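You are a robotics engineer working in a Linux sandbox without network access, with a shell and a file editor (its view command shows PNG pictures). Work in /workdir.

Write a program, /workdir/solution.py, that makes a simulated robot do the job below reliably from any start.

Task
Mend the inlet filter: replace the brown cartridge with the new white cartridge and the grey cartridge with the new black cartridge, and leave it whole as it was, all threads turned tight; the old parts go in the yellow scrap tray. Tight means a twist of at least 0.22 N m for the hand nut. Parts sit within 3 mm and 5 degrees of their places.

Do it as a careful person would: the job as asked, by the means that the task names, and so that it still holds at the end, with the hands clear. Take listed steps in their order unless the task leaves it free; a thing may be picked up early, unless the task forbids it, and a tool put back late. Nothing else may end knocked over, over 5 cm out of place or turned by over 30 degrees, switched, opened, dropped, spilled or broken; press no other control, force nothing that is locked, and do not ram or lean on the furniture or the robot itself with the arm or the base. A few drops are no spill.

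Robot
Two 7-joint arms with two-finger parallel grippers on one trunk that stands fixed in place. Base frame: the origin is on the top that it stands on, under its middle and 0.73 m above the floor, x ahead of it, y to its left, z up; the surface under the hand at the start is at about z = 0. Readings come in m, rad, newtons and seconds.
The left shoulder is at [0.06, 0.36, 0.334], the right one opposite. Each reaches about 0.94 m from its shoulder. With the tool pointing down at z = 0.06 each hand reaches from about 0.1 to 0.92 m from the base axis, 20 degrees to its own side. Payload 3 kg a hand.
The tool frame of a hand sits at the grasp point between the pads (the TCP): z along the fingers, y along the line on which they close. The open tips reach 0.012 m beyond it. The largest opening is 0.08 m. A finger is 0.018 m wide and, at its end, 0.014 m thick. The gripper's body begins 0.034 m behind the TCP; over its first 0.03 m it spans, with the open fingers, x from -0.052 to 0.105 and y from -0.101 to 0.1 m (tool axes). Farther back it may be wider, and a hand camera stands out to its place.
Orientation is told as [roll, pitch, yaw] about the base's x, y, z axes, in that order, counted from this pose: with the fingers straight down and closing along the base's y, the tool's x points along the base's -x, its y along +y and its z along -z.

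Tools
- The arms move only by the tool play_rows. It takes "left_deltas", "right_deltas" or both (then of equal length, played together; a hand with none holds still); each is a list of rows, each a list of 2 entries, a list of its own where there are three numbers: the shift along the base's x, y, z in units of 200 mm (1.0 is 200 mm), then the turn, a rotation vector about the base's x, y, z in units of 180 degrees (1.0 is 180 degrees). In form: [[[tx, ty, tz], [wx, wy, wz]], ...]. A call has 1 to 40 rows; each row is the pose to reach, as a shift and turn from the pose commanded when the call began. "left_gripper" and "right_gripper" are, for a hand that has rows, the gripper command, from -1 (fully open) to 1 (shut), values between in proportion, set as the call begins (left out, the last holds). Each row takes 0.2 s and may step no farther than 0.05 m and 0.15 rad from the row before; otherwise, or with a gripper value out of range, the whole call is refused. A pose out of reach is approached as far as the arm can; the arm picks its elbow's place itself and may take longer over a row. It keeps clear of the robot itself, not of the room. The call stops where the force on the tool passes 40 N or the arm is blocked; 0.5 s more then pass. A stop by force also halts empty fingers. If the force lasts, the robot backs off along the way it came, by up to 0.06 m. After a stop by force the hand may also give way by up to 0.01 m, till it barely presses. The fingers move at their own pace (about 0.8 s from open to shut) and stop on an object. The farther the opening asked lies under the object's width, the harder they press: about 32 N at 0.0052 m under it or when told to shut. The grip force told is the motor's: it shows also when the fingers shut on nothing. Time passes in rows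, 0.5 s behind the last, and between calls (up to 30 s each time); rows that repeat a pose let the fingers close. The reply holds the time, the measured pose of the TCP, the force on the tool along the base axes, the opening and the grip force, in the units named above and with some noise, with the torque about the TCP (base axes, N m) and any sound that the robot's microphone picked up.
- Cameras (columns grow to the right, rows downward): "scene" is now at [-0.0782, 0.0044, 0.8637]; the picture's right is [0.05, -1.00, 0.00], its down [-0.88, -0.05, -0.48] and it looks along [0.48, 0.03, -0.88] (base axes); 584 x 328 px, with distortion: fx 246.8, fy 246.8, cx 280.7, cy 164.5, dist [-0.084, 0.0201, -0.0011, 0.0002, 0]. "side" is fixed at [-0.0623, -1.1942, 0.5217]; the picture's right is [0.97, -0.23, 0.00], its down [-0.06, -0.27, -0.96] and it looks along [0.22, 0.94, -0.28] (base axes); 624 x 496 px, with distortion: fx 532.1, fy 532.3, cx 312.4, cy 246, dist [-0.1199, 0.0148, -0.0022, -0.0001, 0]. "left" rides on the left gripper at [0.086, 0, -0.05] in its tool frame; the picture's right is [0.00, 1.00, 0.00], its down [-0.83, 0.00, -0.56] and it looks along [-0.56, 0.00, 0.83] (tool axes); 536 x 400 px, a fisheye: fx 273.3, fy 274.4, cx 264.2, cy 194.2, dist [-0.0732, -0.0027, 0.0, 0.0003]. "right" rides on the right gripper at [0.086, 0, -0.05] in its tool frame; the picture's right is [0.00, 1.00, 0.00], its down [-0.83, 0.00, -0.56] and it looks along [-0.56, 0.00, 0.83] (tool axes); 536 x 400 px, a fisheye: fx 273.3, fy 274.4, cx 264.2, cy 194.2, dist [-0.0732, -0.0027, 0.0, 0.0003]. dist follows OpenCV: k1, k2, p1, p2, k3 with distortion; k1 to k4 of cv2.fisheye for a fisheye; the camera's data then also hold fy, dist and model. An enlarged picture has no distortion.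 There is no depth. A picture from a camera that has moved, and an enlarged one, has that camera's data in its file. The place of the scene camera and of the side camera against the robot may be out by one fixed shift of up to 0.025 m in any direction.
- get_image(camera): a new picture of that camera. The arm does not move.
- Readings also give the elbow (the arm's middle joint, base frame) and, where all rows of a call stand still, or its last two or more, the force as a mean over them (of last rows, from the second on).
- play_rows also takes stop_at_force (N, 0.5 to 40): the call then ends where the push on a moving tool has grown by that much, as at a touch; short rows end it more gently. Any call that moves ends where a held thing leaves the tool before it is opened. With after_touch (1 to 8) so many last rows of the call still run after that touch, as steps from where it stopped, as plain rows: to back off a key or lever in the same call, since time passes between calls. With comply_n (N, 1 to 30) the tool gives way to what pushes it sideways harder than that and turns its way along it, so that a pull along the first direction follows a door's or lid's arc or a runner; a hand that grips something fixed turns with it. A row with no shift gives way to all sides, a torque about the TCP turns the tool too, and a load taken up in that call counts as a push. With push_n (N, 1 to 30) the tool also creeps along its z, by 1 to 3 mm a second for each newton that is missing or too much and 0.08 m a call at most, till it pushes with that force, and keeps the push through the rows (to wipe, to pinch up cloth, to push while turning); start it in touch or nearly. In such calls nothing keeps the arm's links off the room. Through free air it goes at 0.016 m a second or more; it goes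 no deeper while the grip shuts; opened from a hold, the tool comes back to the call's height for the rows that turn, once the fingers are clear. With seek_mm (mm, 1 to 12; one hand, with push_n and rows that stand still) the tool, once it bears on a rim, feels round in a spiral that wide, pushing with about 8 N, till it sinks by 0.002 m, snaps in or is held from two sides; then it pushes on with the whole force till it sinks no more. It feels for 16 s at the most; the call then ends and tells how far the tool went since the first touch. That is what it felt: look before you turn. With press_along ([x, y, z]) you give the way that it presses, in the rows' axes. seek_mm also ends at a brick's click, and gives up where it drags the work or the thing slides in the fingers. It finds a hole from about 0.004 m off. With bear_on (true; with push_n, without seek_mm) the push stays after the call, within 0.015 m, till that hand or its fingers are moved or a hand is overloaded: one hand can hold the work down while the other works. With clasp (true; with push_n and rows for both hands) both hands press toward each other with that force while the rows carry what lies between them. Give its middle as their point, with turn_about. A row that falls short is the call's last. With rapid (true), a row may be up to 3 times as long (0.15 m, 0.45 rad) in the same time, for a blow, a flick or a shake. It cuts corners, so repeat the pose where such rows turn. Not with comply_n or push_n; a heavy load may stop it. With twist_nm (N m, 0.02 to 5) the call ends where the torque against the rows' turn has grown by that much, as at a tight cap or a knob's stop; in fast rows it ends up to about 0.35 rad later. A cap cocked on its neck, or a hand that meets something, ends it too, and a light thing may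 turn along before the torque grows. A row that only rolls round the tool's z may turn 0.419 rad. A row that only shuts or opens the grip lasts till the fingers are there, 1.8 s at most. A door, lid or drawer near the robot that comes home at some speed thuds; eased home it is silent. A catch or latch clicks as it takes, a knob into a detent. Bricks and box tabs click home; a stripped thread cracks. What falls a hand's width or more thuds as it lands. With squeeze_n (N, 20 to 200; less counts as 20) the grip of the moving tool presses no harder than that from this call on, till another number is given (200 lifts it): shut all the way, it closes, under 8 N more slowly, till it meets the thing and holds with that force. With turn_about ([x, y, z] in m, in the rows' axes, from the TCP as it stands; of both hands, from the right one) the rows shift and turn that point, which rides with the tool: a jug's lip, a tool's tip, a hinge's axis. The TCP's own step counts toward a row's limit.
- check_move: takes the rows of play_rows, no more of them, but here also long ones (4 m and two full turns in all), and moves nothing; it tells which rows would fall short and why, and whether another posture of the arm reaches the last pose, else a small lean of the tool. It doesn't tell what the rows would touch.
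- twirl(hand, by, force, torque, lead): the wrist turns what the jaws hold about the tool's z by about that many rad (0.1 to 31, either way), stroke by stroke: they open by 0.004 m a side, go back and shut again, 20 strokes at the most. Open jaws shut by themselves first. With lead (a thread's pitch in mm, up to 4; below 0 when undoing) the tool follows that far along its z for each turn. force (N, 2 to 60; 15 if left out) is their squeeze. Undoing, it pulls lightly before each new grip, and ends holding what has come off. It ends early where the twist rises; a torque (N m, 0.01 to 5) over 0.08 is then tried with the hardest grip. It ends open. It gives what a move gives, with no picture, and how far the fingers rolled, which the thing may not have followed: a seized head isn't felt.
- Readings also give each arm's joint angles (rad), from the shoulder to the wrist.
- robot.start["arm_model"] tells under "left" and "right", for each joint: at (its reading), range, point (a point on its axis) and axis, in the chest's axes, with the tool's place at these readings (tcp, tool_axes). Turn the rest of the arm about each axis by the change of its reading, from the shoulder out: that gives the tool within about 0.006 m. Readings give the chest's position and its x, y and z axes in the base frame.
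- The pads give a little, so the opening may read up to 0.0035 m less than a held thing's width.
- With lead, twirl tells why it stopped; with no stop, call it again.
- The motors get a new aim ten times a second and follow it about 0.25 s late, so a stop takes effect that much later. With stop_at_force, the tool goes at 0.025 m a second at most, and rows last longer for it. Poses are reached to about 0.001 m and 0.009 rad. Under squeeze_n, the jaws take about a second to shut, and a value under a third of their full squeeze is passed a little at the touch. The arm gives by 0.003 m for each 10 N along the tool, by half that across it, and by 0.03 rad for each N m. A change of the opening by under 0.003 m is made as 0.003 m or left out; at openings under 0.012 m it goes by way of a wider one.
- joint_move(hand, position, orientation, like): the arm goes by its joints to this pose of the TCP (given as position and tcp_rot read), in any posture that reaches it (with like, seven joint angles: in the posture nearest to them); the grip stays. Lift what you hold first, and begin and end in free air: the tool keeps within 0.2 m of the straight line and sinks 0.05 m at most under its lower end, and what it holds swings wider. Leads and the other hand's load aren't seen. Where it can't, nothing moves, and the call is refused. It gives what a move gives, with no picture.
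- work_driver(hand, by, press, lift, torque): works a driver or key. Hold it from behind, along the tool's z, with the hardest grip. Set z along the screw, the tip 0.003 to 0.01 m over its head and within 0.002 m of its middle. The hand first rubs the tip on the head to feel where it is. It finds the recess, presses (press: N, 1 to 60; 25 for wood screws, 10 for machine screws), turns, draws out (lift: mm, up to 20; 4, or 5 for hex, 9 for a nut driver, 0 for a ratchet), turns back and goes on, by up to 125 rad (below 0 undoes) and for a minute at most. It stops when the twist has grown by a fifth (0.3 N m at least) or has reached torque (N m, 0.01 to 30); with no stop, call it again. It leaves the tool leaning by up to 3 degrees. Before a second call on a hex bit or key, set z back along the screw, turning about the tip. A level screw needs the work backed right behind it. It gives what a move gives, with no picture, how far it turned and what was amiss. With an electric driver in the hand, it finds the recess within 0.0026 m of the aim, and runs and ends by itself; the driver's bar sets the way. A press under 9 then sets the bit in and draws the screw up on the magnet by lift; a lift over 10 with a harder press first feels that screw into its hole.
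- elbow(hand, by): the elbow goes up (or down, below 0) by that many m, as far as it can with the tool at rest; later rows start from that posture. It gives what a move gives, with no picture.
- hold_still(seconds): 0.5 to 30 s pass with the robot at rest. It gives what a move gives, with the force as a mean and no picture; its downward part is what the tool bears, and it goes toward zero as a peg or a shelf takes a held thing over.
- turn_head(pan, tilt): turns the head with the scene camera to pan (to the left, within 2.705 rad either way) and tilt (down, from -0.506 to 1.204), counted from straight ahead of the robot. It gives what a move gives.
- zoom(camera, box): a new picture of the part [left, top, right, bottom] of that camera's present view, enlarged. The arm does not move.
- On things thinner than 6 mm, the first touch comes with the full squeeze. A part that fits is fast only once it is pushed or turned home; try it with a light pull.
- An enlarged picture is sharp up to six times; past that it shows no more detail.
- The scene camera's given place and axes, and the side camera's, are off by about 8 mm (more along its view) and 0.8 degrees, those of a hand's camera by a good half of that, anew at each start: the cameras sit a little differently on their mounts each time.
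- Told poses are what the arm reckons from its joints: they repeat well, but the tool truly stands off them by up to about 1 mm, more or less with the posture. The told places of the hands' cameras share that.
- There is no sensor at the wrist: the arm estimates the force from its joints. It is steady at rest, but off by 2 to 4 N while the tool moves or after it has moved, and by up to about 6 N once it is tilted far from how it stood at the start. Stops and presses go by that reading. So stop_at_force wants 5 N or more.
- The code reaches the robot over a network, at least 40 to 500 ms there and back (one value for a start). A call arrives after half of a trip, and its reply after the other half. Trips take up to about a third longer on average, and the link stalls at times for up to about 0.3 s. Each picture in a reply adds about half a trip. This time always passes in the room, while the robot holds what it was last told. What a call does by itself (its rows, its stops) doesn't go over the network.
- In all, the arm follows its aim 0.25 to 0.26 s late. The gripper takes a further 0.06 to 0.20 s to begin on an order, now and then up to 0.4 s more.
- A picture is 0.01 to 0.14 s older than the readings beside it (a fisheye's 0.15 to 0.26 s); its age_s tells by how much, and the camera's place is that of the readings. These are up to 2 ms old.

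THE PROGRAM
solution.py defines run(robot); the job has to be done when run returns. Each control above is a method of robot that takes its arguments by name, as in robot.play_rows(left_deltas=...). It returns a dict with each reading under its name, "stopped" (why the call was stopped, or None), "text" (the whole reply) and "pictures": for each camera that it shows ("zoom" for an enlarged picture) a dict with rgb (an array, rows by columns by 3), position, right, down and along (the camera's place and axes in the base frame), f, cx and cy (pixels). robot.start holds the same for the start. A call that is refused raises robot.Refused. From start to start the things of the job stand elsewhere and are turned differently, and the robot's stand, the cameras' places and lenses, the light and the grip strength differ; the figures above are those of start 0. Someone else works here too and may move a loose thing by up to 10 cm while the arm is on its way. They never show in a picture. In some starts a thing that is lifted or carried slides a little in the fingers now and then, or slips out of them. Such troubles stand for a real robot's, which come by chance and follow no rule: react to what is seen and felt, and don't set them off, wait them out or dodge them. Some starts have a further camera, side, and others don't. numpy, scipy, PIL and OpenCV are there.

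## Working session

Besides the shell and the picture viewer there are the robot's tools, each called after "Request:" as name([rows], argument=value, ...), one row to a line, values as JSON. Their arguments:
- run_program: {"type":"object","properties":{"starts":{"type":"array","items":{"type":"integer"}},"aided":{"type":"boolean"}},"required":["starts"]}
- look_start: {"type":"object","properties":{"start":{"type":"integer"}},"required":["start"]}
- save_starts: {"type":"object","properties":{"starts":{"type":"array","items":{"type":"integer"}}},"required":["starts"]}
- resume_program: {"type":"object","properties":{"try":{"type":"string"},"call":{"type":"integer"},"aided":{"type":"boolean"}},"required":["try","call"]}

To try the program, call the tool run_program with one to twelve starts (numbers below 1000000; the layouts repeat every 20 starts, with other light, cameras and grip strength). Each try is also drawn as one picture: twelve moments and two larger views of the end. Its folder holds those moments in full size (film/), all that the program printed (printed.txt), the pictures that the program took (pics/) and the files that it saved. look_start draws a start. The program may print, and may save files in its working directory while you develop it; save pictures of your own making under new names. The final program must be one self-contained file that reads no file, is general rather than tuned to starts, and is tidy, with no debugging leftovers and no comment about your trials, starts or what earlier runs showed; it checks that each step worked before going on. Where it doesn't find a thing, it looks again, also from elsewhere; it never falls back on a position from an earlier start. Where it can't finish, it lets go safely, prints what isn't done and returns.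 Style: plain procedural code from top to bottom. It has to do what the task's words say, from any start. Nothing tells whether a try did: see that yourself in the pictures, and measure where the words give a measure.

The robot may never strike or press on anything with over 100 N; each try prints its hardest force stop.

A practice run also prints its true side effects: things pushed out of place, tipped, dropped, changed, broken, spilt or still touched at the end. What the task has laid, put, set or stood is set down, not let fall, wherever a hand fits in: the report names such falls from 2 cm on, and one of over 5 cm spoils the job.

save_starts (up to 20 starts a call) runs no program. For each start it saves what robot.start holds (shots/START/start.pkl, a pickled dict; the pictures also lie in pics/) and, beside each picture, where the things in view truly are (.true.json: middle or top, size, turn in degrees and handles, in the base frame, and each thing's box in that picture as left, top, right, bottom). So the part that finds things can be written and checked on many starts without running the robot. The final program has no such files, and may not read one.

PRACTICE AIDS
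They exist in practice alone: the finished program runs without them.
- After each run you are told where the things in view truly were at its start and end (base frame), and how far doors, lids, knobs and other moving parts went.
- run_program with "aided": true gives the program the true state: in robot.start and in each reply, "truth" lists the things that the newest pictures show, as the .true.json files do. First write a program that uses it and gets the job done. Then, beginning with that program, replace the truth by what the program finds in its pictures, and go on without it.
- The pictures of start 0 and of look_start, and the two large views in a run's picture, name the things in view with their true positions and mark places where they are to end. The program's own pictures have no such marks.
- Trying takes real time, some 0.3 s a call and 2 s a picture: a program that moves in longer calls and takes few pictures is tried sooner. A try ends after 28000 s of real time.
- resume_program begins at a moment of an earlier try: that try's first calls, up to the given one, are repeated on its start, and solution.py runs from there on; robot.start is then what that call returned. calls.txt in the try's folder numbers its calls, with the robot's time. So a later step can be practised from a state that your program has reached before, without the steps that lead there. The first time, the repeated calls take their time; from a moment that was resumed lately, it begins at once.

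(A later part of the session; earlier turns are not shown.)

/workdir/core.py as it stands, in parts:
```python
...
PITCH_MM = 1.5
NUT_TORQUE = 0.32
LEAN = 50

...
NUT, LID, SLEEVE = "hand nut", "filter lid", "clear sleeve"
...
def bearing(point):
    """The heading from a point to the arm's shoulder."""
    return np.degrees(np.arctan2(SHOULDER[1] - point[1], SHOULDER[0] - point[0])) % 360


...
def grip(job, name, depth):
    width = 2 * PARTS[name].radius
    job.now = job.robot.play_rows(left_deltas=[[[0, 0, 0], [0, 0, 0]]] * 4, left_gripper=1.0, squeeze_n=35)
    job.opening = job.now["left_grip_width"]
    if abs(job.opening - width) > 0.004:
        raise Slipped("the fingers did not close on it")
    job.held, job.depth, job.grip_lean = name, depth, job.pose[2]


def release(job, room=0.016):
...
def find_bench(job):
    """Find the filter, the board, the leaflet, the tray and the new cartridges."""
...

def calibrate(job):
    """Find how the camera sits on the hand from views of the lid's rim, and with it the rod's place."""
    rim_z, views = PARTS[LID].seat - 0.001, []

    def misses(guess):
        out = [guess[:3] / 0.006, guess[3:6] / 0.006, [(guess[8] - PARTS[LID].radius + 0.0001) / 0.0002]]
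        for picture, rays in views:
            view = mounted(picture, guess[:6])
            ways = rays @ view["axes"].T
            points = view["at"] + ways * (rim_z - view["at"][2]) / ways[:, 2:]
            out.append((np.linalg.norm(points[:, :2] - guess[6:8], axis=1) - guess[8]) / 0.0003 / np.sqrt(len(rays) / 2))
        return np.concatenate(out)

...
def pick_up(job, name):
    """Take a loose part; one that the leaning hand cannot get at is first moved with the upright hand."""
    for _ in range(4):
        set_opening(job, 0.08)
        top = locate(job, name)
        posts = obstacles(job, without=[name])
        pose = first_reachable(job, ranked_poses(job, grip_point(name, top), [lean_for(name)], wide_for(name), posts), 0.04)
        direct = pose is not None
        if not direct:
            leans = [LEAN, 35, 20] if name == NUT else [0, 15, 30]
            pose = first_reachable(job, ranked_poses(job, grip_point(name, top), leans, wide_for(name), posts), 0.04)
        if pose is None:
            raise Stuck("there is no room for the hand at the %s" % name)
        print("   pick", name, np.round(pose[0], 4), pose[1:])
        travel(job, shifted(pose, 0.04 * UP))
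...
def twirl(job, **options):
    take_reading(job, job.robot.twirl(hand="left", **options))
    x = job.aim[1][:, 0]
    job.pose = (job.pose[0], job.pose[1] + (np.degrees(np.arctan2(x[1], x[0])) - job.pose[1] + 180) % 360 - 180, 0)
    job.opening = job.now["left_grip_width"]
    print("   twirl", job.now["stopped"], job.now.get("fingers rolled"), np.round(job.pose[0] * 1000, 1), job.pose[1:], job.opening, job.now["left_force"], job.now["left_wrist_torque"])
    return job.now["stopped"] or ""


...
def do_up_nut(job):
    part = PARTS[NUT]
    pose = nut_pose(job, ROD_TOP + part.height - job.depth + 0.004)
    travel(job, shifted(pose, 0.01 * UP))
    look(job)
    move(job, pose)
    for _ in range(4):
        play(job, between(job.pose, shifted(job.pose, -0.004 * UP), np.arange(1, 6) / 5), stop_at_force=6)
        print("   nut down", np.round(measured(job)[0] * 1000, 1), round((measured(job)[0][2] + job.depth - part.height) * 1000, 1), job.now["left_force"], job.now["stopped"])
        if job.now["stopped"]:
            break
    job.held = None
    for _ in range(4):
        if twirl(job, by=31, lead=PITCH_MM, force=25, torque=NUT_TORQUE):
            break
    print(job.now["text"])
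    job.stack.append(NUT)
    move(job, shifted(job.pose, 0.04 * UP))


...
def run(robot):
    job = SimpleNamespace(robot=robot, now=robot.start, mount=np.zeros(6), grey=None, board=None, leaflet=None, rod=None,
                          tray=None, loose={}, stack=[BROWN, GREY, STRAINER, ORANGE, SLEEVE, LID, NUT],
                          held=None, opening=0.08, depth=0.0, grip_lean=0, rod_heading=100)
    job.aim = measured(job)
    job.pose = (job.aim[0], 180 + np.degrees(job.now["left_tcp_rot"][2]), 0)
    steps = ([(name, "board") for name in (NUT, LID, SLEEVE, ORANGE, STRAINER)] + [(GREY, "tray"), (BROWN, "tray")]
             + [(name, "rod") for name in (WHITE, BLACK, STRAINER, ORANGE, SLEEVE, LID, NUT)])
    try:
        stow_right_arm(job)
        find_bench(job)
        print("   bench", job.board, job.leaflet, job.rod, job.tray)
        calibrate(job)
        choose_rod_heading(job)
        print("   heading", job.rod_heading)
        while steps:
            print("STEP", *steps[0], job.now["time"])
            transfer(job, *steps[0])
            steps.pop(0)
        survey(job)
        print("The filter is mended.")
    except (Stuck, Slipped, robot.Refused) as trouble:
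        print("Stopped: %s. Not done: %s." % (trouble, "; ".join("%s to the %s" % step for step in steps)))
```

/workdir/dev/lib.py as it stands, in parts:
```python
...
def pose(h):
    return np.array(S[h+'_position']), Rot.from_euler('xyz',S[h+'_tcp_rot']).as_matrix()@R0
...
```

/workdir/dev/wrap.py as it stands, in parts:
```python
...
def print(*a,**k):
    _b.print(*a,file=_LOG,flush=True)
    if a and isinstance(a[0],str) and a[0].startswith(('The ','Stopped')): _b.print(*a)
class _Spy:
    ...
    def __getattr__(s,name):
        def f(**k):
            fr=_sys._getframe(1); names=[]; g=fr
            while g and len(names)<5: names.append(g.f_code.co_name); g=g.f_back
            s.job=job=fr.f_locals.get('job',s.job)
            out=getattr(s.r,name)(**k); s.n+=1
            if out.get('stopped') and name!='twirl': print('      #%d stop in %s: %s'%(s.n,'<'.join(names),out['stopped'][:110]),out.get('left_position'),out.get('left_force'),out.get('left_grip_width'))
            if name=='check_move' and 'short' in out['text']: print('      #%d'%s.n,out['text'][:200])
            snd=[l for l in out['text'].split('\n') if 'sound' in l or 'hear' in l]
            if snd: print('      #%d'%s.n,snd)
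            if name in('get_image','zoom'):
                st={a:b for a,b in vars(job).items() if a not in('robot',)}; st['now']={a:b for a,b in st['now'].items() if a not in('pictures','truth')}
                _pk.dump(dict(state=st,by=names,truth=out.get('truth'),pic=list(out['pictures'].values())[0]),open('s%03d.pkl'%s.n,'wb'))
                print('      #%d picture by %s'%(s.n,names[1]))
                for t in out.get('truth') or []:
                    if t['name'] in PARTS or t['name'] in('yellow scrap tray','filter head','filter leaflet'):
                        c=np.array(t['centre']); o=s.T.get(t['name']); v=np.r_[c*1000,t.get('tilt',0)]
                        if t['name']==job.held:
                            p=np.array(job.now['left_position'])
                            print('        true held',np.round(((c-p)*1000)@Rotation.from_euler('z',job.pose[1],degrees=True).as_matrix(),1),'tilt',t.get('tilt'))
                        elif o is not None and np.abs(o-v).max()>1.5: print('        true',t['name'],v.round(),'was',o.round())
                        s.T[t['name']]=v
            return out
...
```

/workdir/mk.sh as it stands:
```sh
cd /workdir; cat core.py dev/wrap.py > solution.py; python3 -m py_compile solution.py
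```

```bash
cd /workdir && cut -c1-170 runs/016_start1/log.txt; echo; cut -c1-170 runs/017_start2/log.txt
```

```text
back -0.1 -0.321 0.0507 None  [-122.0, -97.0, -89.0] []
air -0.09 -0.358 0.0507 None  [-122.0, -97.0, -89.0] []
air 0.06 -0.4 0.0507 None  [-122.0, -97.0, -89.0] []
air -0.03 -0.438 0.0507 None  [-122.0, -97.0, -89.0] []
air -0.08 -0.473 0.0507 None  [-122.0, -97.0, -89.0] []
air 0.03 -0.515 0.0507 None  [-122.0, -97.0, -89.0] []
air -0.05 -0.551 0.0507 None  [-122.0, -97.0, -89.0] []
twirl 0.32 0.06 -0.752 0.0515 the twist at the wrist rose to the torque asked for 0.017 [-119.0, -97.0, -90.0] []
twirl 0.40 0.05 -0.88 0.0507 the twist at the wrist rose to the torque asked for 0.017 [-126.0, -97.0, -89.0] []
twirl 0.50 0.01 -1.063 0.0507 the twist at the wrist rose to the torque asked for 0.035 [-136.0, -97.0, -89.0] []
twirl 0.60 0.05 -1.291 0.0501 the twist at the wrist rose to the torque asked for 0.035 [-143.0, -97.0, -89.0] []
twirl 0.70 0.01 2.995 0.0507 None 2.007 [-146.0, -99.0, -91.0] []
twirl 0.80 0.05 3.103 0.0504 None 2.007 [-148.0, -100.0, -91.0] []
twirl 1.00 0.02 2.165 0.0512 None 2.007 [-149.0, -100.0, -91.0] []
twirl 1.30 0.07 2.281 0.051 None 2.007 [-150.0, -101.0, -91.0] []
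twirl 2.00 0.18 2.393 0.0507 None 2.007 [-151.0, -102.0, -91.0] []

back -0.05 -0.044 0.049 None  [-90.0, -90.0, -90.0] []
air -0.24 -0.082 0.049 None  [-90.0, -90.0, -90.0] []
air -0.21 -0.115 0.049 None  [-90.0, -90.0, -90.0] []
air -0.08 -0.151 0.049 None  [-90.0, -90.0, -90.0] []
air -0.23 -0.192 0.049 None  [-90.0, -90.0, -90.0] []
air -0.2 -0.231 0.049 None  [-90.0, -90.0, -90.0] []
air -0.39 -0.27 0.049 None  [-90.0, -90.0, -90.0] []
twirl 0.32 -0.07 -0.635 0.0506 the twist at the wrist rose to the torque asked for 0.297 [-112.0, -90.0, -89.0] []
twirl 0.40 -0.26 -0.761 0.0506 the twist at the wrist rose to the torque asked for 0.017 [-118.0, -91.0, -90.0] []
twirl 0.50 -0.16 -0.873 0.0506 the twist at the wrist rose to the torque asked for 0.017 [-126.0, -90.0, -90.0] []
twirl 0.60 -0.28 -2.876 0.0504 None 2.007 [-128.0, -92.0, -91.0] []
twirl 0.70 -0.14 2.473 0.0516 None 2.007 [-129.0, -93.0, -91.0] []
twirl 0.80 -0.22 2.612 0.0521 None 2.007 [-130.0, -93.0, -91.0] []
twirl 1.00 -0.18 2.74 0.0509 None 2.007 [-131.0, -94.0, -91.0] []
twirl 1.30 -0.16 2.86 0.0504 None 2.007 [-139.0, -95.0, -90.0] []
twirl 2.00 -0.25 2.992 0.0518 None 2.007 [-140.0, -96.0, -91.0] []
```

```bash
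cd /workdir && python3 - <<'E'
s=open('core.py').read()
s=s.replace("NUT_TORQUE = 0.32\n","RUN_DOWN_TORQUE, TIGHT_TORQUE = 0.3, 0.45\n")
old=s[s.index("    x = job.aim[1][:, 0]\n"):s.index("    job.opening = job.now[\"left_grip_width\"]\n    print(\"   twirl\"")]
s=s.replace(old,'''    x, wrist = job.aim[1][:, 0], bearing(job.pose[0]) + np.degrees(job.now["left_joint angles"][6])
    job.pose = (job.pose[0], wrist + (np.degrees(np.arctan2(x[1], x[0])) - wrist + 180) % 360 - 180, 0)
''')
old=s[s.index("    for _ in range(4):\n        if twirl(job, by=31"):s.index("    job.stack.append(NUT)")]
s=s.replace(old,'''    for _ in range(4):
        if twirl(job, by=31, lead=PITCH_MM, force=25, torque=RUN_DOWN_TORQUE):
            break
    twirl(job, by=1.5, lead=PITCH_MM, force=25, torque=TIGHT_TORQUE)
''')
s=s.replace('''        calibrate(job)
''','''        calibrate(job)
        job.board, job.tray, job.loose = None, None, {}
        find_bench(job)
        print("   bench", job.board, job.leaflet, job.rod, job.tray)
''')
s=s.replace('''    job.held, job.depth, job.grip_lean = name, depth, job.pose[2]
''','''    job.held, job.depth, job.grip_lean = name, depth, job.pose[2]
    print("   grip", name, job.now["time"], job.now["left_position"], job.opening, job.now["left_grip_force"])
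''')
open('core.py','w').write(s)
s=open('dev/wrap.py').read()
s=s.replace("out['stopped'][:110]),","out['stopped'][:110]),out.get('time'),")
open('dev/wrap.py','w').write(s)
E
sed -i 's/print("Stopped: %s. Not done: %s." % (trouble, "; ".join("%s to the %s" % step for step in steps)))/print("Stopped: %s. Not done: %s." % (trouble, "; ".join("%s to the %s" % step for step in steps[:1])))/' core.py; sh mk.sh
```

```text
(no output)
```

Request:
run_program(starts=[0,3,4,5,6,7,8,9,10,11], aided=true)

```text
start 0: the program crashed; ended at 32 s after 17 calls; force stops 0; side effects: none; picture: runs/018_start0/film.png
truly, at the start (base frame, m): white cartridge middle [0.449, -0.009, 0.023], turned -8.0 degrees; black cartridge middle [0.403, 0.244, 0.023], turned -107.0 degrees; strainer disc middle [0.322, -0.025, 0.097], turned -90.0 degrees; orange cartridge middle [0.322, -0.025, 0.113], turned -90.0 degrees; clear sleeve middle [0.322, -0.025, 0.085], turned -90.0 degrees; filter lid middle [0.322, -0.025, 0.133], turned -90.0 degrees; hand nut middle [0.322, -0.025, 0.153], turned -90.0 degrees; brown cartridge middle [0.322, -0.025, 0.057], turned -90.0 degrees; grey cartridge middle [0.322, -0.025, 0.079], turned -90.0 degrees; scrap tray top [0.392, -0.245, 0.016], turned -90.0 degrees; filter leaflet middle [0.594, -0.015, 0.133], turned -89.0 degrees; yellow scrap tray middle [0.392, -0.245, 0.023], turned -90.0 degrees
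truly, at the end (base frame, m): white cartridge middle [0.449, -0.009, 0.023], turned -8.0 degrees; black cartridge middle [0.403, 0.244, 0.023], turned -107.0 degrees; strainer disc middle [0.322, -0.025, 0.097], turned -90.0 degrees; orange cartridge middle [0.322, -0.025, 0.113], turned -90.0 degrees; clear sleeve middle [0.322, -0.025, 0.085], turned -90.0 degrees; filter lid middle [0.322, -0.025, 0.133], turned -90.0 degrees; hand nut middle [0.322, -0.025, 0.153], turned -90.0 degrees; brown cartridge middle [0.322, -0.025, 0.057], turned -90.0 degrees; grey cartridge middle [0.322, -0.025, 0.079], turned -90.0 degrees; scrap tray top [0.392, -0.245, 0.016], turned -90.0 degrees; filter head middle [0.322, -0.025, 0.084], turned -90.0 degrees; grey work board middle [0.322, -0.025, 0.011], turned -90.0 degrees; yellow scrap tray middle [0.392, -0.245, 0.023], turned -90.0 degrees; filter leaflet middle [0.594, -0.015, 0.133], turned -89.0 degrees; folded pink t-shirt middle [0.218, -0.297, -0.131], turned -90.0 degrees; linen board middle [0.222, -0.25, -0.166], turned -90.0 degrees
Traceback (most recent call last):
  File "solution.py", line 1094, in run
    try: _run(_Spy(robot))
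         ~~~~^^^^^^^^^^^^^
  File "solution.py", line 1045, in run
    find_bench(job)
    ~~~~~~~~~~^^^^^
  File "solution.py", line 620, in find_bench
    view = survey(job, number)
  File "solution.py", line 597, in survey
    travel(job, (np.array([x, y, 0.36]), 180 if y < 0.1 else 160, 28))
    ~~~~~~^^^^^^^^^^^^^^^^^^^^^^^^^^^^^^^^^^^^^^^^^^^^^^^^^^^^^^^^^^^^
  File "solution.py", line 307, in travel
    for leg in route(job, goal):
               ~~~~~^^^^^^^^^^^
  File "solution.py", line 285, in route
    posts = obstacles(job)
  File "solution.py", line 131, in obstacles
    posts += [(*(job.rod + s * 0.04 * direction(job.board.angle + 90))[:2], 0.016, 0.038) for s in (-1, 1)]
                                                ^^^^^^^^^^^^^^^
AttributeError: 'NoneType' object has no attribute 'angle'

start 3: the program crashed; ended at 36 s after 17 calls; force stops 0; side effects: none; picture: runs/018_start3/film.png
truly, at the start (base frame, m): white cartridge middle [0.347, 0.226, 0.023], turned 160.0 degrees; black cartridge middle [0.386, 0.034, 0.023], turned 67.0 degrees; strainer disc middle [0.272, -0.025, 0.097], turned -90.0 degrees; orange cartridge middle [0.272, -0.025, 0.113], turned -90.0 degrees; clear sleeve middle [0.272, -0.025, 0.085], turned -90.0 degrees; filter lid middle [0.272, -0.025, 0.133], turned -90.0 degrees; hand nut middle [0.272, -0.025, 0.153], turned -90.0 degrees; brown cartridge middle [0.272, -0.025, 0.057], turned -90.0 degrees; grey cartridge middle [0.272, -0.025, 0.079], turned -90.0 degrees; scrap tray top [0.342, -0.245, 0.016], turned -90.0 degrees; filter leaflet middle [0.544, -0.06, 0.133], turned -90.0 degrees; pink handkerchief middle [0.853, 0.102, 0.071], its own corners [[0.737, 0.031, 0.071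], [0.918, -0.014, 0.071], [0.964, 0.169, 0.071], [0.782, 0.213, 0.071]], 100% lying open; blue handkerchief middle [0.801, 0.353, 0.071], its own corners [[0.741, 0.231, 0.071], [0.918, 0.29, 0.071], [0.86, 0.469, 0.071], [0.683, 0.41, 0.071]], 100% lying open
truly, at the end (base frame, m): white cartridge middle [0.347, 0.226, 0.023], turned 160.0 degrees; black cartridge middle [0.386, 0.034, 0.023], turned 67.0 degrees; strainer disc middle [0.272, -0.025, 0.097], turned -90.0 degrees; orange cartridge middle [0.272, -0.025, 0.113], turned -90.0 degrees; clear sleeve middle [0.272, -0.025, 0.085], turned -90.0 degrees; filter lid middle [0.272, -0.025, 0.133], turned -90.0 degrees; hand nut middle [0.272, -0.025, 0.153], turned -90.0 degrees; brown cartridge middle [0.272, -0.025, 0.057], turned -90.0 degrees; grey cartridge middle [0.272, -0.025, 0.079], turned -90.0 degrees; scrap tray top [0.342, -0.245, 0.016], turned -90.0 degrees; filter head middle [0.272, -0.025, 0.084], turned -90.0 degrees; grey work board middle [0.272, -0.025, 0.011], turned -90.0 degrees; yellow scrap tray middle [0.342, -0.245, 0.023], turned -90.0 degrees; filter leaflet middle [0.544, -0.06, 0.133], turned -90.0 degrees; folded pink t-shirt middle [0.168, -0.297, -0.131], turned -90.0 degrees; linen board middle [0.172, -0.25, -0.166], turned -90.0 degrees
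Traceback (most recent call last):
  File "solution.py", line 1094, in run
    try: _run(_Spy(robot))
         ~~~~^^^^^^^^^^^^^
  File "solution.py", line 1045, in run
    find_bench(job)
    ~~~~~~~~~~^^^^^
  File "solution.py", line 620, in find_bench
    view = survey(job, number)
  File "solution.py", line 597, in survey
    travel(job, (np.array([x, y, 0.36]), 180 if y < 0.1 else 160, 28))
    ~~~~~~^^^^^^^^^^^^^^^^^^^^^^^^^^^^^^^^^^^^^^^^^^^^^^^^^^^^^^^^^^^^
  File "solution.py", line 307, in travel
    for leg in route(job, goal):
               ~~~~~^^^^^^^^^^^
  File "solution.py", line 285, in route
    posts = obstacles(job)
  File "solution.py", line 131, in obstacles
    posts += [(*(job.rod + s * 0.04 * direction(job.board.angle + 90))[:2], 0.016, 0.038) for s in (-1, 1)]
                                                ^^^^^^^^^^^^^^^
AttributeError: 'NoneType' object has no attribute 'angle'

start 4: the program crashed; ended at 33 s after 17 calls; force stops 0; side effects: none; picture: runs/018_start4/film.png
truly, at the start (base frame, m): white cartridge middle [0.393, 0.237, 0.023], turned 48.0 degrees; black cartridge middle [0.296, 0.245, 0.023], turned -26.0 degrees; strainer disc middle [0.322, 0.025, 0.097], turned -90.0 degrees; orange cartridge middle [0.322, 0.025, 0.113], turned -90.0 degrees; clear sleeve middle [0.322, 0.025, 0.085], turned -90.0 degrees; filter lid middle [0.322, 0.025, 0.133], turned -90.0 degrees; hand nut middle [0.322, 0.025, 0.153], turned -90.0 degrees; brown cartridge middle [0.322, 0.025, 0.057], turned -90.0 degrees; grey cartridge middle [0.322, 0.025, 0.079], turned -90.0 degrees; scrap tray top [0.392, -0.195, 0.016], turned -90.0 degrees; filter leaflet middle [0.589, 0.053, 0.133], turned -90.0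 degrees; yellow scrap tray middle [0.392, -0.195, 0.023], turned -90.0 degrees; filter head middle [0.322, 0.025, 0.084], turned -90.0 degrees; small yellow t-shirt middle [0.407, 0.529, 0.028], its own corners (two of the hem, then the upper outer ends) [[0.344, 0.547, 0.002], [0.373, 0.46, 0.002], [0.403, 0.433, 0.001], [0.363, 0.611, 0.001]], the middle of its top edge [0.507, 0.508, 0.002], 20% lying open; grey work board middle [0.322, 0.025, 0.011], turned -90.0 degrees
truly, at the end (base frame, m): white cartridge middle [0.393, 0.237, 0.023], turned 48.0 degrees; black cartridge middle [0.296, 0.245, 0.023], turned -26.0 degrees; strainer disc middle [0.322, 0.025, 0.097], turned -90.0 degrees; orange cartridge middle [0.322, 0.025, 0.113], turned -90.0 degrees; clear sleeve middle [0.322, 0.025, 0.085], turned -90.0 degrees; filter lid middle [0.322, 0.025, 0.133], turned -90.0 degrees; hand nut middle [0.322, 0.025, 0.153], turned -90.0 degrees; brown cartridge middle [0.322, 0.025, 0.057], turned -90.0 degrees; grey cartridge middle [0.322, 0.025, 0.079], turned -90.0 degrees; scrap tray top [0.392, -0.195, 0.016], turned -90.0 degrees; filter head middle [0.322, 0.025, 0.084], turned -90.0 degrees; grey work board middle [0.322, 0.025, 0.011], turned -90.0 degrees; yellow scrap tray middle [0.392, -0.195, 0.023], turned -90.0 degrees; filter leaflet middle [0.589, 0.053, 0.133], turned -90.0 degrees
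Traceback (most recent call last):
  File "solution.py", line 1094, in run
    try: _run(_Spy(robot))
         ~~~~^^^^^^^^^^^^^
  File "solution.py", line 1045, in run
    find_bench(job)
    ~~~~~~~~~~^^^^^
  File "solution.py", line 620, in find_bench
    view = survey(job, number)
  File "solution.py", line 597, in survey
    travel(job, (np.array([x, y, 0.36]), 180 if y < 0.1 else 160, 28))
    ~~~~~~^^^^^^^^^^^^^^^^^^^^^^^^^^^^^^^^^^^^^^^^^^^^^^^^^^^^^^^^^^^^
  File "solution.py", line 307, in travel
    for leg in route(job, goal):
               ~~~~~^^^^^^^^^^^
  File "solution.py", line 285, in route
    posts = obstacles(job)
  File "solution.py", line 131, in obstacles
    posts += [(*(job.rod + s * 0.04 * direction(job.board.angle + 90))[:2], 0.016, 0.038) for s in (-1, 1)]
                                                ^^^^^^^^^^^^^^^
AttributeError: 'NoneType' object has no attribute 'angle'

start 5: the program crashed; ended at 39 s after 17 calls; force stops 0; side effects: none; picture: runs/018_start5/film.png
truly, at the start (base frame, m): white cartridge middle [0.383, 0.255, 0.023], turned 147.0 degrees; black cartridge middle [0.275, 0.081, 0.023], turned -130.0 degrees; strainer disc middle [0.272, -0.025, 0.097], turned -90.0 degrees; orange cartridge middle [0.272, -0.025, 0.113], turned -90.0 degrees; clear sleeve middle [0.272, -0.025, 0.085], turned -90.0 degrees; filter lid middle [0.272, -0.025, 0.133], turned -90.0 degrees; hand nut middle [0.272, -0.025, 0.153], turned -90.0 degrees; brown cartridge middle [0.272, -0.025, 0.057], turned -90.0 degrees; grey cartridge middle [0.272, -0.025, 0.079], turned -90.0 degrees; scrap tray top [0.342, -0.245, 0.016], turned -90.0 degrees; filter leaflet middle [0.538, -0.072, 0.133], turned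 -87.0 degrees; blue handkerchief middle [0.801, 0.353, 0.071], its own corners [[0.741, 0.231, 0.071], [0.918, 0.29, 0.071], [0.86, 0.469, 0.071], [0.683, 0.41, 0.071]], 100% lying open; yellow scrap tray middle [0.342, -0.245, 0.023], turned -90.0 degrees; pink handkerchief middle [0.853, 0.102, 0.071], its own corners [[0.737, 0.031, 0.071], [0.918, -0.014, 0.071], [0.964, 0.169, 0.071], [0.782, 0.213, 0.071]], 100% lying open; small yellow t-shirt middle [0.357, 0.479, 0.028], its own corners (two of the hem, then the upper outer ends) [[0.294, 0.497, 0.002], [0.323, 0.41, 0.002], [0.353, 0.383, 0.001], [0.313, 0.561, 0.001]], the middle of its top edge [0.457, 0.458, 0.002], 20% lying open
truly, at the end (base frame, m): white cartridge middle [0.383, 0.255, 0.023], turned 147.0 degrees; black cartridge middle [0.275, 0.081, 0.023], turned -130.0 degrees; strainer disc middle [0.272, -0.025, 0.097], turned -90.0 degrees; orange cartridge middle [0.272, -0.025, 0.113], turned -90.0 degrees; clear sleeve middle [0.272, -0.025, 0.085], turned -90.0 degrees; filter lid middle [0.272, -0.025, 0.133], turned -90.0 degrees; hand nut middle [0.272, -0.025, 0.153], turned -90.0 degrees; brown cartridge middle [0.272, -0.025, 0.057], turned -90.0 degrees; grey cartridge middle [0.272, -0.025, 0.079], turned -90.0 degrees; scrap tray top [0.342, -0.245, 0.016], turned -90.0 degrees; filter head middle [0.272, -0.025, 0.084], turned -90.0 degrees; grey work board middle [0.272, -0.025, 0.011], turned -90.0 degrees; yellow scrap tray middle [0.342, -0.245, 0.023], turned -90.0 degrees; filter leaflet middle [0.538, -0.072, 0.133], turned -87.0 degrees
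solution.py:584: RuntimeWarning: Mean of empty slice.
  if free[inside].mean() > 0.4 and merit > 0.72 and (best is None or merit > best[0]):
  ret = ret.dtype.type(ret / rcount)
Traceback (most recent call last):
  File "solution.py", line 1094, in run
    try: _run(_Spy(robot))
         ~~~~^^^^^^^^^^^^^
  File "solution.py", line 1045, in run
    find_bench(job)
    ~~~~~~~~~~^^^^^
  File "solution.py", line 620, in find_bench
    view = survey(job, number)
  File "solution.py", line 597, in survey
    travel(job, (np.array([x, y, 0.36]), 180 if y < 0.1 else 160, 28))
    ~~~~~~^^^^^^^^^^^^^^^^^^^^^^^^^^^^^^^^^^^^^^^^^^^^^^^^^^^^^^^^^^^^
  File "solution.py", line 307, in travel
    for leg in route(job, goal):
               ~~~~~^^^^^^^^^^^
  File "solution.py", line 285, in route
    posts = obstacles(job)
  File "solution.py", line 131, in obstacles
    posts += [(*(job.rod + s * 0.04 * direction(job.board.angle + 90))[:2], 0.016, 0.038) for s in (-1, 1)]
                                                ^^^^^^^^^^^^^^^
AttributeError: 'NoneType' object has no attribute 'angle'

start 6: the program crashed; ended at 33 s after 17 calls; force stops 0; side effects: none; picture: runs/018_start6/film.png
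truly, at the start (base frame, m): white cartridge middle [0.406, 0.07, 0.023], turned 160.0 degrees; black cartridge middle [0.341, 0.295, 0.023], turned -135.0 degrees; strainer disc middle [0.322, 0.025, 0.097], turned -90.0 degrees; orange cartridge middle [0.322, 0.025, 0.113], turned -90.0 degrees; clear sleeve middle [0.322, 0.025, 0.085], turned -90.0 degrees; filter lid middle [0.322, 0.025, 0.133], turned -90.0 degrees; hand nut middle [0.322, 0.025, 0.153], turned -90.0 degrees; brown cartridge middle [0.322, 0.025, 0.057], turned -90.0 degrees; grey cartridge middle [0.322, 0.025, 0.079], turned -90.0 degrees; scrap tray top [0.392, -0.195, 0.016], turned -90.0 degrees; filter leaflet middle [0.597, 0.023, 0.133], turned -90.0 degrees; yellow scrap tray middle [0.392, -0.195, 0.023], turned -90.0 degrees; blue handkerchief middle [0.851, 0.403, 0.071], its own corners [[0.791, 0.281, 0.071], [0.968, 0.34, 0.071], [0.91, 0.519, 0.071], [0.733, 0.46, 0.071]], 100% lying open
truly, at the end (base frame, m): white cartridge middle [0.406, 0.07, 0.023], turned 160.0 degrees; black cartridge middle [0.341, 0.295, 0.023], turned -135.0 degrees; strainer disc middle [0.322, 0.025, 0.097], turned -90.0 degrees; orange cartridge middle [0.322, 0.025, 0.113], turned -90.0 degrees; clear sleeve middle [0.322, 0.025, 0.085], turned -90.0 degrees; filter lid middle [0.322, 0.025, 0.133], turned -90.0 degrees; hand nut middle [0.322, 0.025, 0.153], turned -90.0 degrees; brown cartridge middle [0.322, 0.025, 0.057], turned -90.0 degrees; grey cartridge middle [0.322, 0.025, 0.079], turned -90.0 degrees; scrap tray top [0.392, -0.195, 0.016], turned -90.0 degrees; filter head middle [0.322, 0.025, 0.084], turned -90.0 degrees; grey work board middle [0.322, 0.025, 0.011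], turned -90.0 degrees; yellow scrap tray middle [0.392, -0.195, 0.023], turned -90.0 degrees; filter leaflet middle [0.597, 0.023, 0.133], turned -90.0 degrees; cedar block middle [0.122, -0.088, -0.152], turned -93.0 degrees; folded pink t-shirt middle [0.218, -0.247, -0.131], turned -90.0 degrees
Traceback (most recent call last):
  File "solution.py", line 1094, in run
    try: _run(_Spy(robot))
         ~~~~^^^^^^^^^^^^^
  File "solution.py", line 1045, in run
    find_bench(job)
    ~~~~~~~~~~^^^^^
  File "solution.py", line 620, in find_bench
    view = survey(job, number)
  File "solution.py", line 597, in survey
    travel(job, (np.array([x, y, 0.36]), 180 if y < 0.1 else 160, 28))
    ~~~~~~^^^^^^^^^^^^^^^^^^^^^^^^^^^^^^^^^^^^^^^^^^^^^^^^^^^^^^^^^^^^
  File "solution.py", line 307, in travel
    for leg in route(job, goal):
               ~~~~~^^^^^^^^^^^
  File "solution.py", line 285, in route
    posts = obstacles(job)
  File "solution.py", line 131, in obstacles
    posts += [(*(job.rod + s * 0.04 * direction(job.board.angle + 90))[:2], 0.016, 0.038) for s in (-1, 1)]
                                                ^^^^^^^^^^^^^^^
AttributeError: 'NoneType' object has no attribute 'angle'

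start 7: the program crashed; ended at 36 s after 17 calls; force stops 0; side effects: none; picture: runs/018_start7/film.png
truly, at the start (base frame, m): white cartridge middle [0.398, 0.086, 0.023], turned -106.0 degrees; black cartridge middle [0.238, 0.131, 0.023], turned 142.0 degrees; strainer disc middle [0.272, 0.025, 0.097], turned -90.0 degrees; orange cartridge middle [0.272, 0.025, 0.113], turned -90.0 degrees; clear sleeve middle [0.272, 0.025, 0.085], turned -90.0 degrees; filter lid middle [0.272, 0.025, 0.133], turned -90.0 degrees; hand nut middle [0.272, 0.025, 0.153], turned -90.0 degrees; brown cartridge middle [0.272, 0.025, 0.057], turned -90.0 degrees; grey cartridge middle [0.272, 0.025, 0.079], turned -90.0 degrees; scrap tray top [0.342, -0.195, 0.016], turned -90.0 degrees; filter leaflet middle [0.541, -0.009, 0.133], turned -90.0 degrees; filter head middle [0.272, 0.025, 0.084], turned -90.0 degrees
truly, at the end (base frame, m): white cartridge middle [0.398, 0.086, 0.023], turned -106.0 degrees; black cartridge middle [0.238, 0.131, 0.023], turned 142.0 degrees; strainer disc middle [0.272, 0.025, 0.097], turned -90.0 degrees; orange cartridge middle [0.272, 0.025, 0.113], turned -90.0 degrees; clear sleeve middle [0.272, 0.025, 0.085], turned -90.0 degrees; filter lid middle [0.272, 0.025, 0.133], turned -90.0 degrees; hand nut middle [0.272, 0.025, 0.153], turned -90.0 degrees; brown cartridge middle [0.272, 0.025, 0.057], turned -90.0 degrees; grey cartridge middle [0.272, 0.025, 0.079], turned -90.0 degrees; scrap tray top [0.342, -0.195, 0.016], turned -90.0 degrees; filter head middle [0.272, 0.025, 0.084], turned -90.0 degrees; grey work board middle [0.272, 0.025, 0.011], turned -90.0 degrees; yellow scrap tray middle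 [0.342, -0.195, 0.023], turned -90.0 degrees; filter leaflet middle [0.541, -0.009, 0.133], turned -90.0 degrees; folded pink t-shirt middle [0.168, -0.247, -0.131], turned -90.0 degrees; linen board middle [0.172, -0.2, -0.166], turned -90.0 degrees
Traceback (most recent call last):
  File "solution.py", line 1094, in run
    try: _run(_Spy(robot))
         ~~~~^^^^^^^^^^^^^
  File "solution.py", line 1045, in run
    find_bench(job)
    ~~~~~~~~~~^^^^^
  File "solution.py", line 620, in find_bench
    view = survey(job, number)
  File "solution.py", line 597, in survey
    travel(job, (np.array([x, y, 0.36]), 180 if y < 0.1 else 160, 28))
    ~~~~~~^^^^^^^^^^^^^^^^^^^^^^^^^^^^^^^^^^^^^^^^^^^^^^^^^^^^^^^^^^^^
  File "solution.py", line 307, in travel
    for leg in route(job, goal):
               ~~~~~^^^^^^^^^^^
  File "solution.py", line 285, in route
    posts = obstacles(job)
  File "solution.py", line 131, in obstacles
    posts += [(*(job.rod + s * 0.04 * direction(job.board.angle + 90))[:2], 0.016, 0.038) for s in (-1, 1)]
                                                ^^^^^^^^^^^^^^^
AttributeError: 'NoneType' object has no attribute 'angle'

start 8: the program crashed; ended at 33 s after 17 calls; force stops 0; side effects: none; picture: runs/018_start8/film.png
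truly, at the start (base frame, m): white cartridge middle [0.312, 0.132, 0.023], turned -53.0 degrees; black cartridge middle [0.438, 0.325, 0.023], turned -162.0 degrees; strainer disc middle [0.322, 0.025, 0.097], turned -90.0 degrees; orange cartridge middle [0.322, 0.025, 0.113], turned -90.0 degrees; clear sleeve middle [0.322, 0.025, 0.085], turned -90.0 degrees; filter lid middle [0.322, 0.025, 0.133], turned -90.0 degrees; hand nut middle [0.322, 0.025, 0.153], turned -90.0 degrees; brown cartridge middle [0.322, 0.025, 0.057], turned -90.0 degrees; grey cartridge middle [0.322, 0.025, 0.079], turned -90.0 degrees; scrap tray top [0.392, -0.195, 0.016], turned -90.0 degrees; filter leaflet middle [0.582, 0.054, 0.133], turned -90.0 degrees; yellow scrap tray middle [0.392, -0.195, 0.023], turned -90.0 degrees; small yellow t-shirt middle [0.407, 0.529, 0.028], its own corners (two of the hem, then the upper outer ends) [[0.344, 0.547, 0.002], [0.373, 0.46, 0.002], [0.403, 0.433, 0.001], [0.363, 0.611, 0.001]], the middle of its top edge [0.507, 0.508, 0.002], 20% lying open; blue handkerchief middle [0.851, 0.403, 0.071], its own corners [[0.791, 0.281, 0.071], [0.968, 0.34, 0.071], [0.91, 0.519, 0.071], [0.733, 0.46, 0.071]], 100% lying open; filter head middle [0.322, 0.025, 0.084], turned -90.0 degrees
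truly, at the end (base frame, m): white cartridge middle [0.312, 0.132, 0.023], turned -53.0 degrees; black cartridge middle [0.438, 0.325, 0.023], turned -162.0 degrees; strainer disc middle [0.322, 0.025, 0.097], turned -90.0 degrees; orange cartridge middle [0.322, 0.025, 0.113], turned -90.0 degrees; clear sleeve middle [0.322, 0.025, 0.085], turned -90.0 degrees; filter lid middle [0.322, 0.025, 0.133], turned -90.0 degrees; hand nut middle [0.322, 0.025, 0.153], turned -90.0 degrees; brown cartridge middle [0.322, 0.025, 0.057], turned -90.0 degrees; grey cartridge middle [0.322, 0.025, 0.079], turned -90.0 degrees; scrap tray top [0.392, -0.195, 0.016], turned -90.0 degrees; filter head middle [0.322, 0.025, 0.084], turned -90.0 degrees; grey work board middle [0.322, 0.025, 0.011], turned -90.0 degrees; filter leaflet middle [0.582, 0.054, 0.133], turned -90.0 degrees; yellow scrap tray middle [0.392, -0.195, 0.023], turned -90.0 degrees; cedar block middle [0.122, -0.088, -0.152], turned -93.0 degrees; folded pink t-shirt middle [0.218, -0.247, -0.131], turned -90.0 degrees
Traceback (most recent call last):
  File "solution.py", line 1094, in run
    try: _run(_Spy(robot))
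         ~~~~^^^^^^^^^^^^^
  File "solution.py", line 1045, in run
    find_bench(job)
    ~~~~~~~~~~^^^^^
  File "solution.py", line 620, in find_bench
    view = survey(job, number)
  File "solution.py", line 597, in survey
    travel(job, (np.array([x, y, 0.36]), 180 if y < 0.1 else 160, 28))
    ~~~~~~^^^^^^^^^^^^^^^^^^^^^^^^^^^^^^^^^^^^^^^^^^^^^^^^^^^^^^^^^^^^
  File "solution.py", line 307, in travel
    for leg in route(job, goal):
               ~~~~~^^^^^^^^^^^
  File "solution.py", line 285, in route
    posts = obstacles(job)
  File "solution.py", line 131, in obstacles
    posts += [(*(job.rod + s * 0.04 * direction(job.board.angle + 90))[:2], 0.016, 0.038) for s in (-1, 1)]
                                                ^^^^^^^^^^^^^^^
AttributeError: 'NoneType' object has no attribute 'angle'

start 9: the program crashed; ended at 34 s after 17 calls; force stops 0; side effects: none; picture: runs/018_start9/film.png
truly, at the start (base frame, m): white cartridge middle [0.347, 0.289, 0.023], turned 57.0 degrees; black cartridge middle [0.368, -0.004, 0.023], turned -91.0 degrees; strainer disc middle [0.272, -0.025, 0.097], turned -90.0 degrees; orange cartridge middle [0.272, -0.025, 0.113], turned -90.0 degrees; clear sleeve middle [0.272, -0.025, 0.085], turned -90.0 degrees; filter lid middle [0.272, -0.025, 0.133], turned -90.0 degrees; hand nut middle [0.272, -0.025, 0.153], turned -90.0 degrees; brown cartridge middle [0.272, -0.025, 0.057], turned -90.0 degrees; grey cartridge middle [0.272, -0.025, 0.079], turned -90.0 degrees; scrap tray top [0.342, -0.245, 0.016], turned -90.0 degrees; filter leaflet middle [0.542, -0.025, 0.133], turned -90.0 degrees; yellow scrap tray middle [0.342, -0.245, 0.023], turned -90.0 degrees; small yellow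 t-shirt middle [0.357, 0.479, 0.028], its own corners (two of the hem, then the upper outer ends) [[0.294, 0.497, 0.002], [0.323, 0.41, 0.002], [0.353, 0.383, 0.001], [0.313, 0.561, 0.001]], the middle of its top edge [0.457, 0.458, 0.002], 20% lying open; blue handkerchief middle [0.801, 0.353, 0.071], its own corners [[0.741, 0.231, 0.071], [0.918, 0.29, 0.071], [0.86, 0.469, 0.071], [0.683, 0.41, 0.071]], 100% lying open
truly, at the end (base frame, m): white cartridge middle [0.347, 0.289, 0.023], turned 57.0 degrees; black cartridge middle [0.368, -0.004, 0.023], turned -91.0 degrees; strainer disc middle [0.272, -0.025, 0.097], turned -90.0 degrees; orange cartridge middle [0.272, -0.025, 0.113], turned -90.0 degrees; clear sleeve middle [0.272, -0.025, 0.085], turned -90.0 degrees; filter lid middle [0.272, -0.025, 0.133], turned -90.0 degrees; hand nut middle [0.272, -0.025, 0.153], turned -90.0 degrees; brown cartridge middle [0.272, -0.025, 0.057], turned -90.0 degrees; grey cartridge middle [0.272, -0.025, 0.079], turned -90.0 degrees; scrap tray top [0.342, -0.245, 0.016], turned -90.0 degrees; filter head middle [0.272, -0.025, 0.084], turned -90.0 degrees; grey work board middle [0.272, -0.025, 0.011], turned -90.0 degrees; yellow scrap tray middle [0.342, -0.245, 0.023], turned -90.0 degrees; filter leaflet middle [0.542, -0.025, 0.133], turned -90.0 degrees
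Traceback (most recent call last):
  File "solution.py", line 1094, in run
    try: _run(_Spy(robot))
         ~~~~^^^^^^^^^^^^^
  File "solution.py", line 1045, in run
    find_bench(job)
    ~~~~~~~~~~^^^^^
  File "solution.py", line 620, in find_bench
    view = survey(job, number)
  File "solution.py", line 597, in survey
    travel(job, (np.array([x, y, 0.36]), 180 if y < 0.1 else 160, 28))
    ~~~~~~^^^^^^^^^^^^^^^^^^^^^^^^^^^^^^^^^^^^^^^^^^^^^^^^^^^^^^^^^^^^
  File "solution.py", line 307, in travel
    for leg in route(job, goal):
               ~~~~~^^^^^^^^^^^
  File "solution.py", line 285, in route
    posts = obstacles(job)
  File "solution.py", line 131, in obstacles
    posts += [(*(job.rod + s * 0.04 * direction(job.board.angle + 90))[:2], 0.016, 0.038) for s in (-1, 1)]
                                                ^^^^^^^^^^^^^^^
AttributeError: 'NoneType' object has no attribute 'angle'

start 10: the program crashed; ended at 39 s after 19 calls; force stops 0; side effects: none; picture: runs/018_start10/film.png
truly, at the start (base frame, m): white cartridge middle [0.295, 0.221, 0.023], turned -46.0 degrees; black cartridge middle [0.377, 0.051, 0.023], turned -160.0 degrees; strainer disc middle [0.272, -0.025, 0.097], turned -90.0 degrees; orange cartridge middle [0.272, -0.025, 0.113], turned -90.0 degrees; clear sleeve middle [0.272, -0.025, 0.085], turned -90.0 degrees; filter lid middle [0.272, -0.025, 0.133], turned -90.0 degrees; hand nut middle [0.272, -0.025, 0.153], turned -90.0 degrees; brown cartridge middle [0.272, -0.025, 0.057], turned -90.0 degrees; grey cartridge middle [0.272, -0.025, 0.079], turned -90.0 degrees; scrap tray top [0.342, -0.245, 0.016], turned -90.0 degrees; filter leaflet middle [0.54, -0.042, 0.133], turned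 -87.0 degrees; yellow scrap tray middle [0.342, -0.245, 0.023], turned -90.0 degrees; filter head middle [0.272, -0.025, 0.084], turned -90.0 degrees; grey work board middle [0.272, -0.025, 0.011], turned -90.0 degrees
truly, at the end (base frame, m): white cartridge middle [0.295, 0.221, 0.023], turned -46.0 degrees; black cartridge middle [0.377, 0.051, 0.023], turned -160.0 degrees; strainer disc middle [0.272, -0.025, 0.097], turned -90.0 degrees; orange cartridge middle [0.272, -0.025, 0.113], turned -90.0 degrees; clear sleeve middle [0.272, -0.025, 0.085], turned -90.0 degrees; filter lid middle [0.272, -0.025, 0.133], turned -90.0 degrees; hand nut middle [0.272, -0.025, 0.153], turned -90.0 degrees; brown cartridge middle [0.272, -0.025, 0.057], turned -90.0 degrees; grey cartridge middle [0.272, -0.025, 0.079], turned -90.0 degrees; scrap tray top [0.342, -0.245, 0.016], turned -90.0 degrees; filter head middle [0.272, -0.025, 0.084], turned -90.0 degrees; grey work board middle [0.272, -0.025, 0.011], turned -90.0 degrees; filter leaflet middle [0.54, -0.042, 0.133], turned -87.0 degrees; yellow scrap tray middle [0.342, -0.245, 0.023], turned -90.0 degrees
Traceback (most recent call last):
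  File "solution.py", line 1094, in run
    try: _run(_Spy(robot))
         ~~~~^^^^^^^^^^^^^
  File "solution.py", line 1045, in run
    find_bench(job)
    ~~~~~~~~~~^^^^^
  File "solution.py", line 620, in find_bench
    view = survey(job, number)
  File "solution.py", line 597, in survey
    travel(job, (np.array([x, y, 0.36]), 180 if y < 0.1 else 160, 28))
    ~~~~~~^^^^^^^^^^^^^^^^^^^^^^^^^^^^^^^^^^^^^^^^^^^^^^^^^^^^^^^^^^^^
  File "solution.py", line 307, in travel
    for leg in route(job, goal):
               ~~~~~^^^^^^^^^^^
  File "solution.py", line 285, in route
    posts = obstacles(job)
  File "solution.py", line 131, in obstacles
    posts += [(*(job.rod + s * 0.04 * direction(job.board.angle + 90))[:2], 0.016, 0.038) for s in (-1, 1)]
                                                ^^^^^^^^^^^^^^^
AttributeError: 'NoneType' object has no attribute 'angle'

start 11: the program crashed; ended at 34 s after 17 calls; force stops 0; side effects: none; picture: runs/018_start11/film.png
truly, at the start (base frame, m): white cartridge middle [0.398, 0.153, 0.023], turned -64.0 degrees; black cartridge middle [0.323, 0.137, 0.023], turned 18.0 degrees; strainer disc middle [0.322, -0.025, 0.097], turned -90.0 degrees; orange cartridge middle [0.322, -0.025, 0.113], turned -90.0 degrees; clear sleeve middle [0.322, -0.025, 0.085], turned -90.0 degrees; filter lid middle [0.322, -0.025, 0.133], turned -90.0 degrees; hand nut middle [0.322, -0.025, 0.153], turned -90.0 degrees; brown cartridge middle [0.322, -0.025, 0.057], turned -90.0 degrees; grey cartridge middle [0.322, -0.025, 0.079], turned -90.0 degrees; scrap tray top [0.392, -0.245, 0.016], turned -90.0 degrees; yellow scrap tray middle [0.392, -0.245, 0.023], turned -90.0 degrees; filter leaflet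 middle [0.588, -0.019, 0.133], turned -90.0 degrees; filter head middle [0.322, -0.025, 0.084], turned -90.0 degrees; grey work board middle [0.322, -0.025, 0.011], turned -90.0 degrees
truly, at the end (base frame, m): white cartridge middle [0.398, 0.153, 0.023], turned -64.0 degrees; black cartridge middle [0.323, 0.137, 0.023], turned 18.0 degrees; strainer disc middle [0.322, -0.025, 0.097], turned -90.0 degrees; orange cartridge middle [0.322, -0.025, 0.113], turned -90.0 degrees; clear sleeve middle [0.322, -0.025, 0.085], turned -90.0 degrees; filter lid middle [0.322, -0.025, 0.133], turned -90.0 degrees; hand nut middle [0.322, -0.025, 0.153], turned -90.0 degrees; brown cartridge middle [0.322, -0.025, 0.057], turned -90.0 degrees; grey cartridge middle [0.322, -0.025, 0.079], turned -90.0 degrees; scrap tray top [0.392, -0.245, 0.016], turned -90.0 degrees; filter head middle [0.322, -0.025, 0.084], turned -90.0 degrees; grey work board middle [0.322, -0.025, 0.011], turned -90.0 degrees; filter leaflet middle [0.588, -0.019, 0.133], turned -90.0 degrees; yellow scrap tray middle [0.392, -0.245, 0.023], turned -90.0 degrees; folded pink t-shirt middle [0.218, -0.297, -0.131], turned -90.0 degrees; linen board middle [0.222, -0.25, -0.166], turned -90.0 degrees
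Traceback (most recent call last):
  File "solution.py", line 1094, in run
    try: _run(_Spy(robot))
         ~~~~^^^^^^^^^^^^^
  File "solution.py", line 1045, in run
    find_bench(job)
    ~~~~~~~~~~^^^^^
  File "solution.py", line 620, in find_bench
    view = survey(job, number)
  File "solution.py", line 597, in survey
    travel(job, (np.array([x, y, 0.36]), 180 if y < 0.1 else 160, 28))
    ~~~~~~^^^^^^^^^^^^^^^^^^^^^^^^^^^^^^^^^^^^^^^^^^^^^^^^^^^^^^^^^^^^
  File "solution.py", line 307, in travel
    for leg in route(job, goal):
               ~~~~~^^^^^^^^^^^
  File "solution.py", line 285, in route
    posts = obstacles(job)
  File "solution.py", line 131, in obstacles
    posts += [(*(job.rod + s * 0.04 * direction(job.board.angle + 90))[:2], 0.016, 0.038) for s in (-1, 1)]
                                                ^^^^^^^^^^^^^^^
AttributeError: 'NoneType' object has no attribute 'angle'
```

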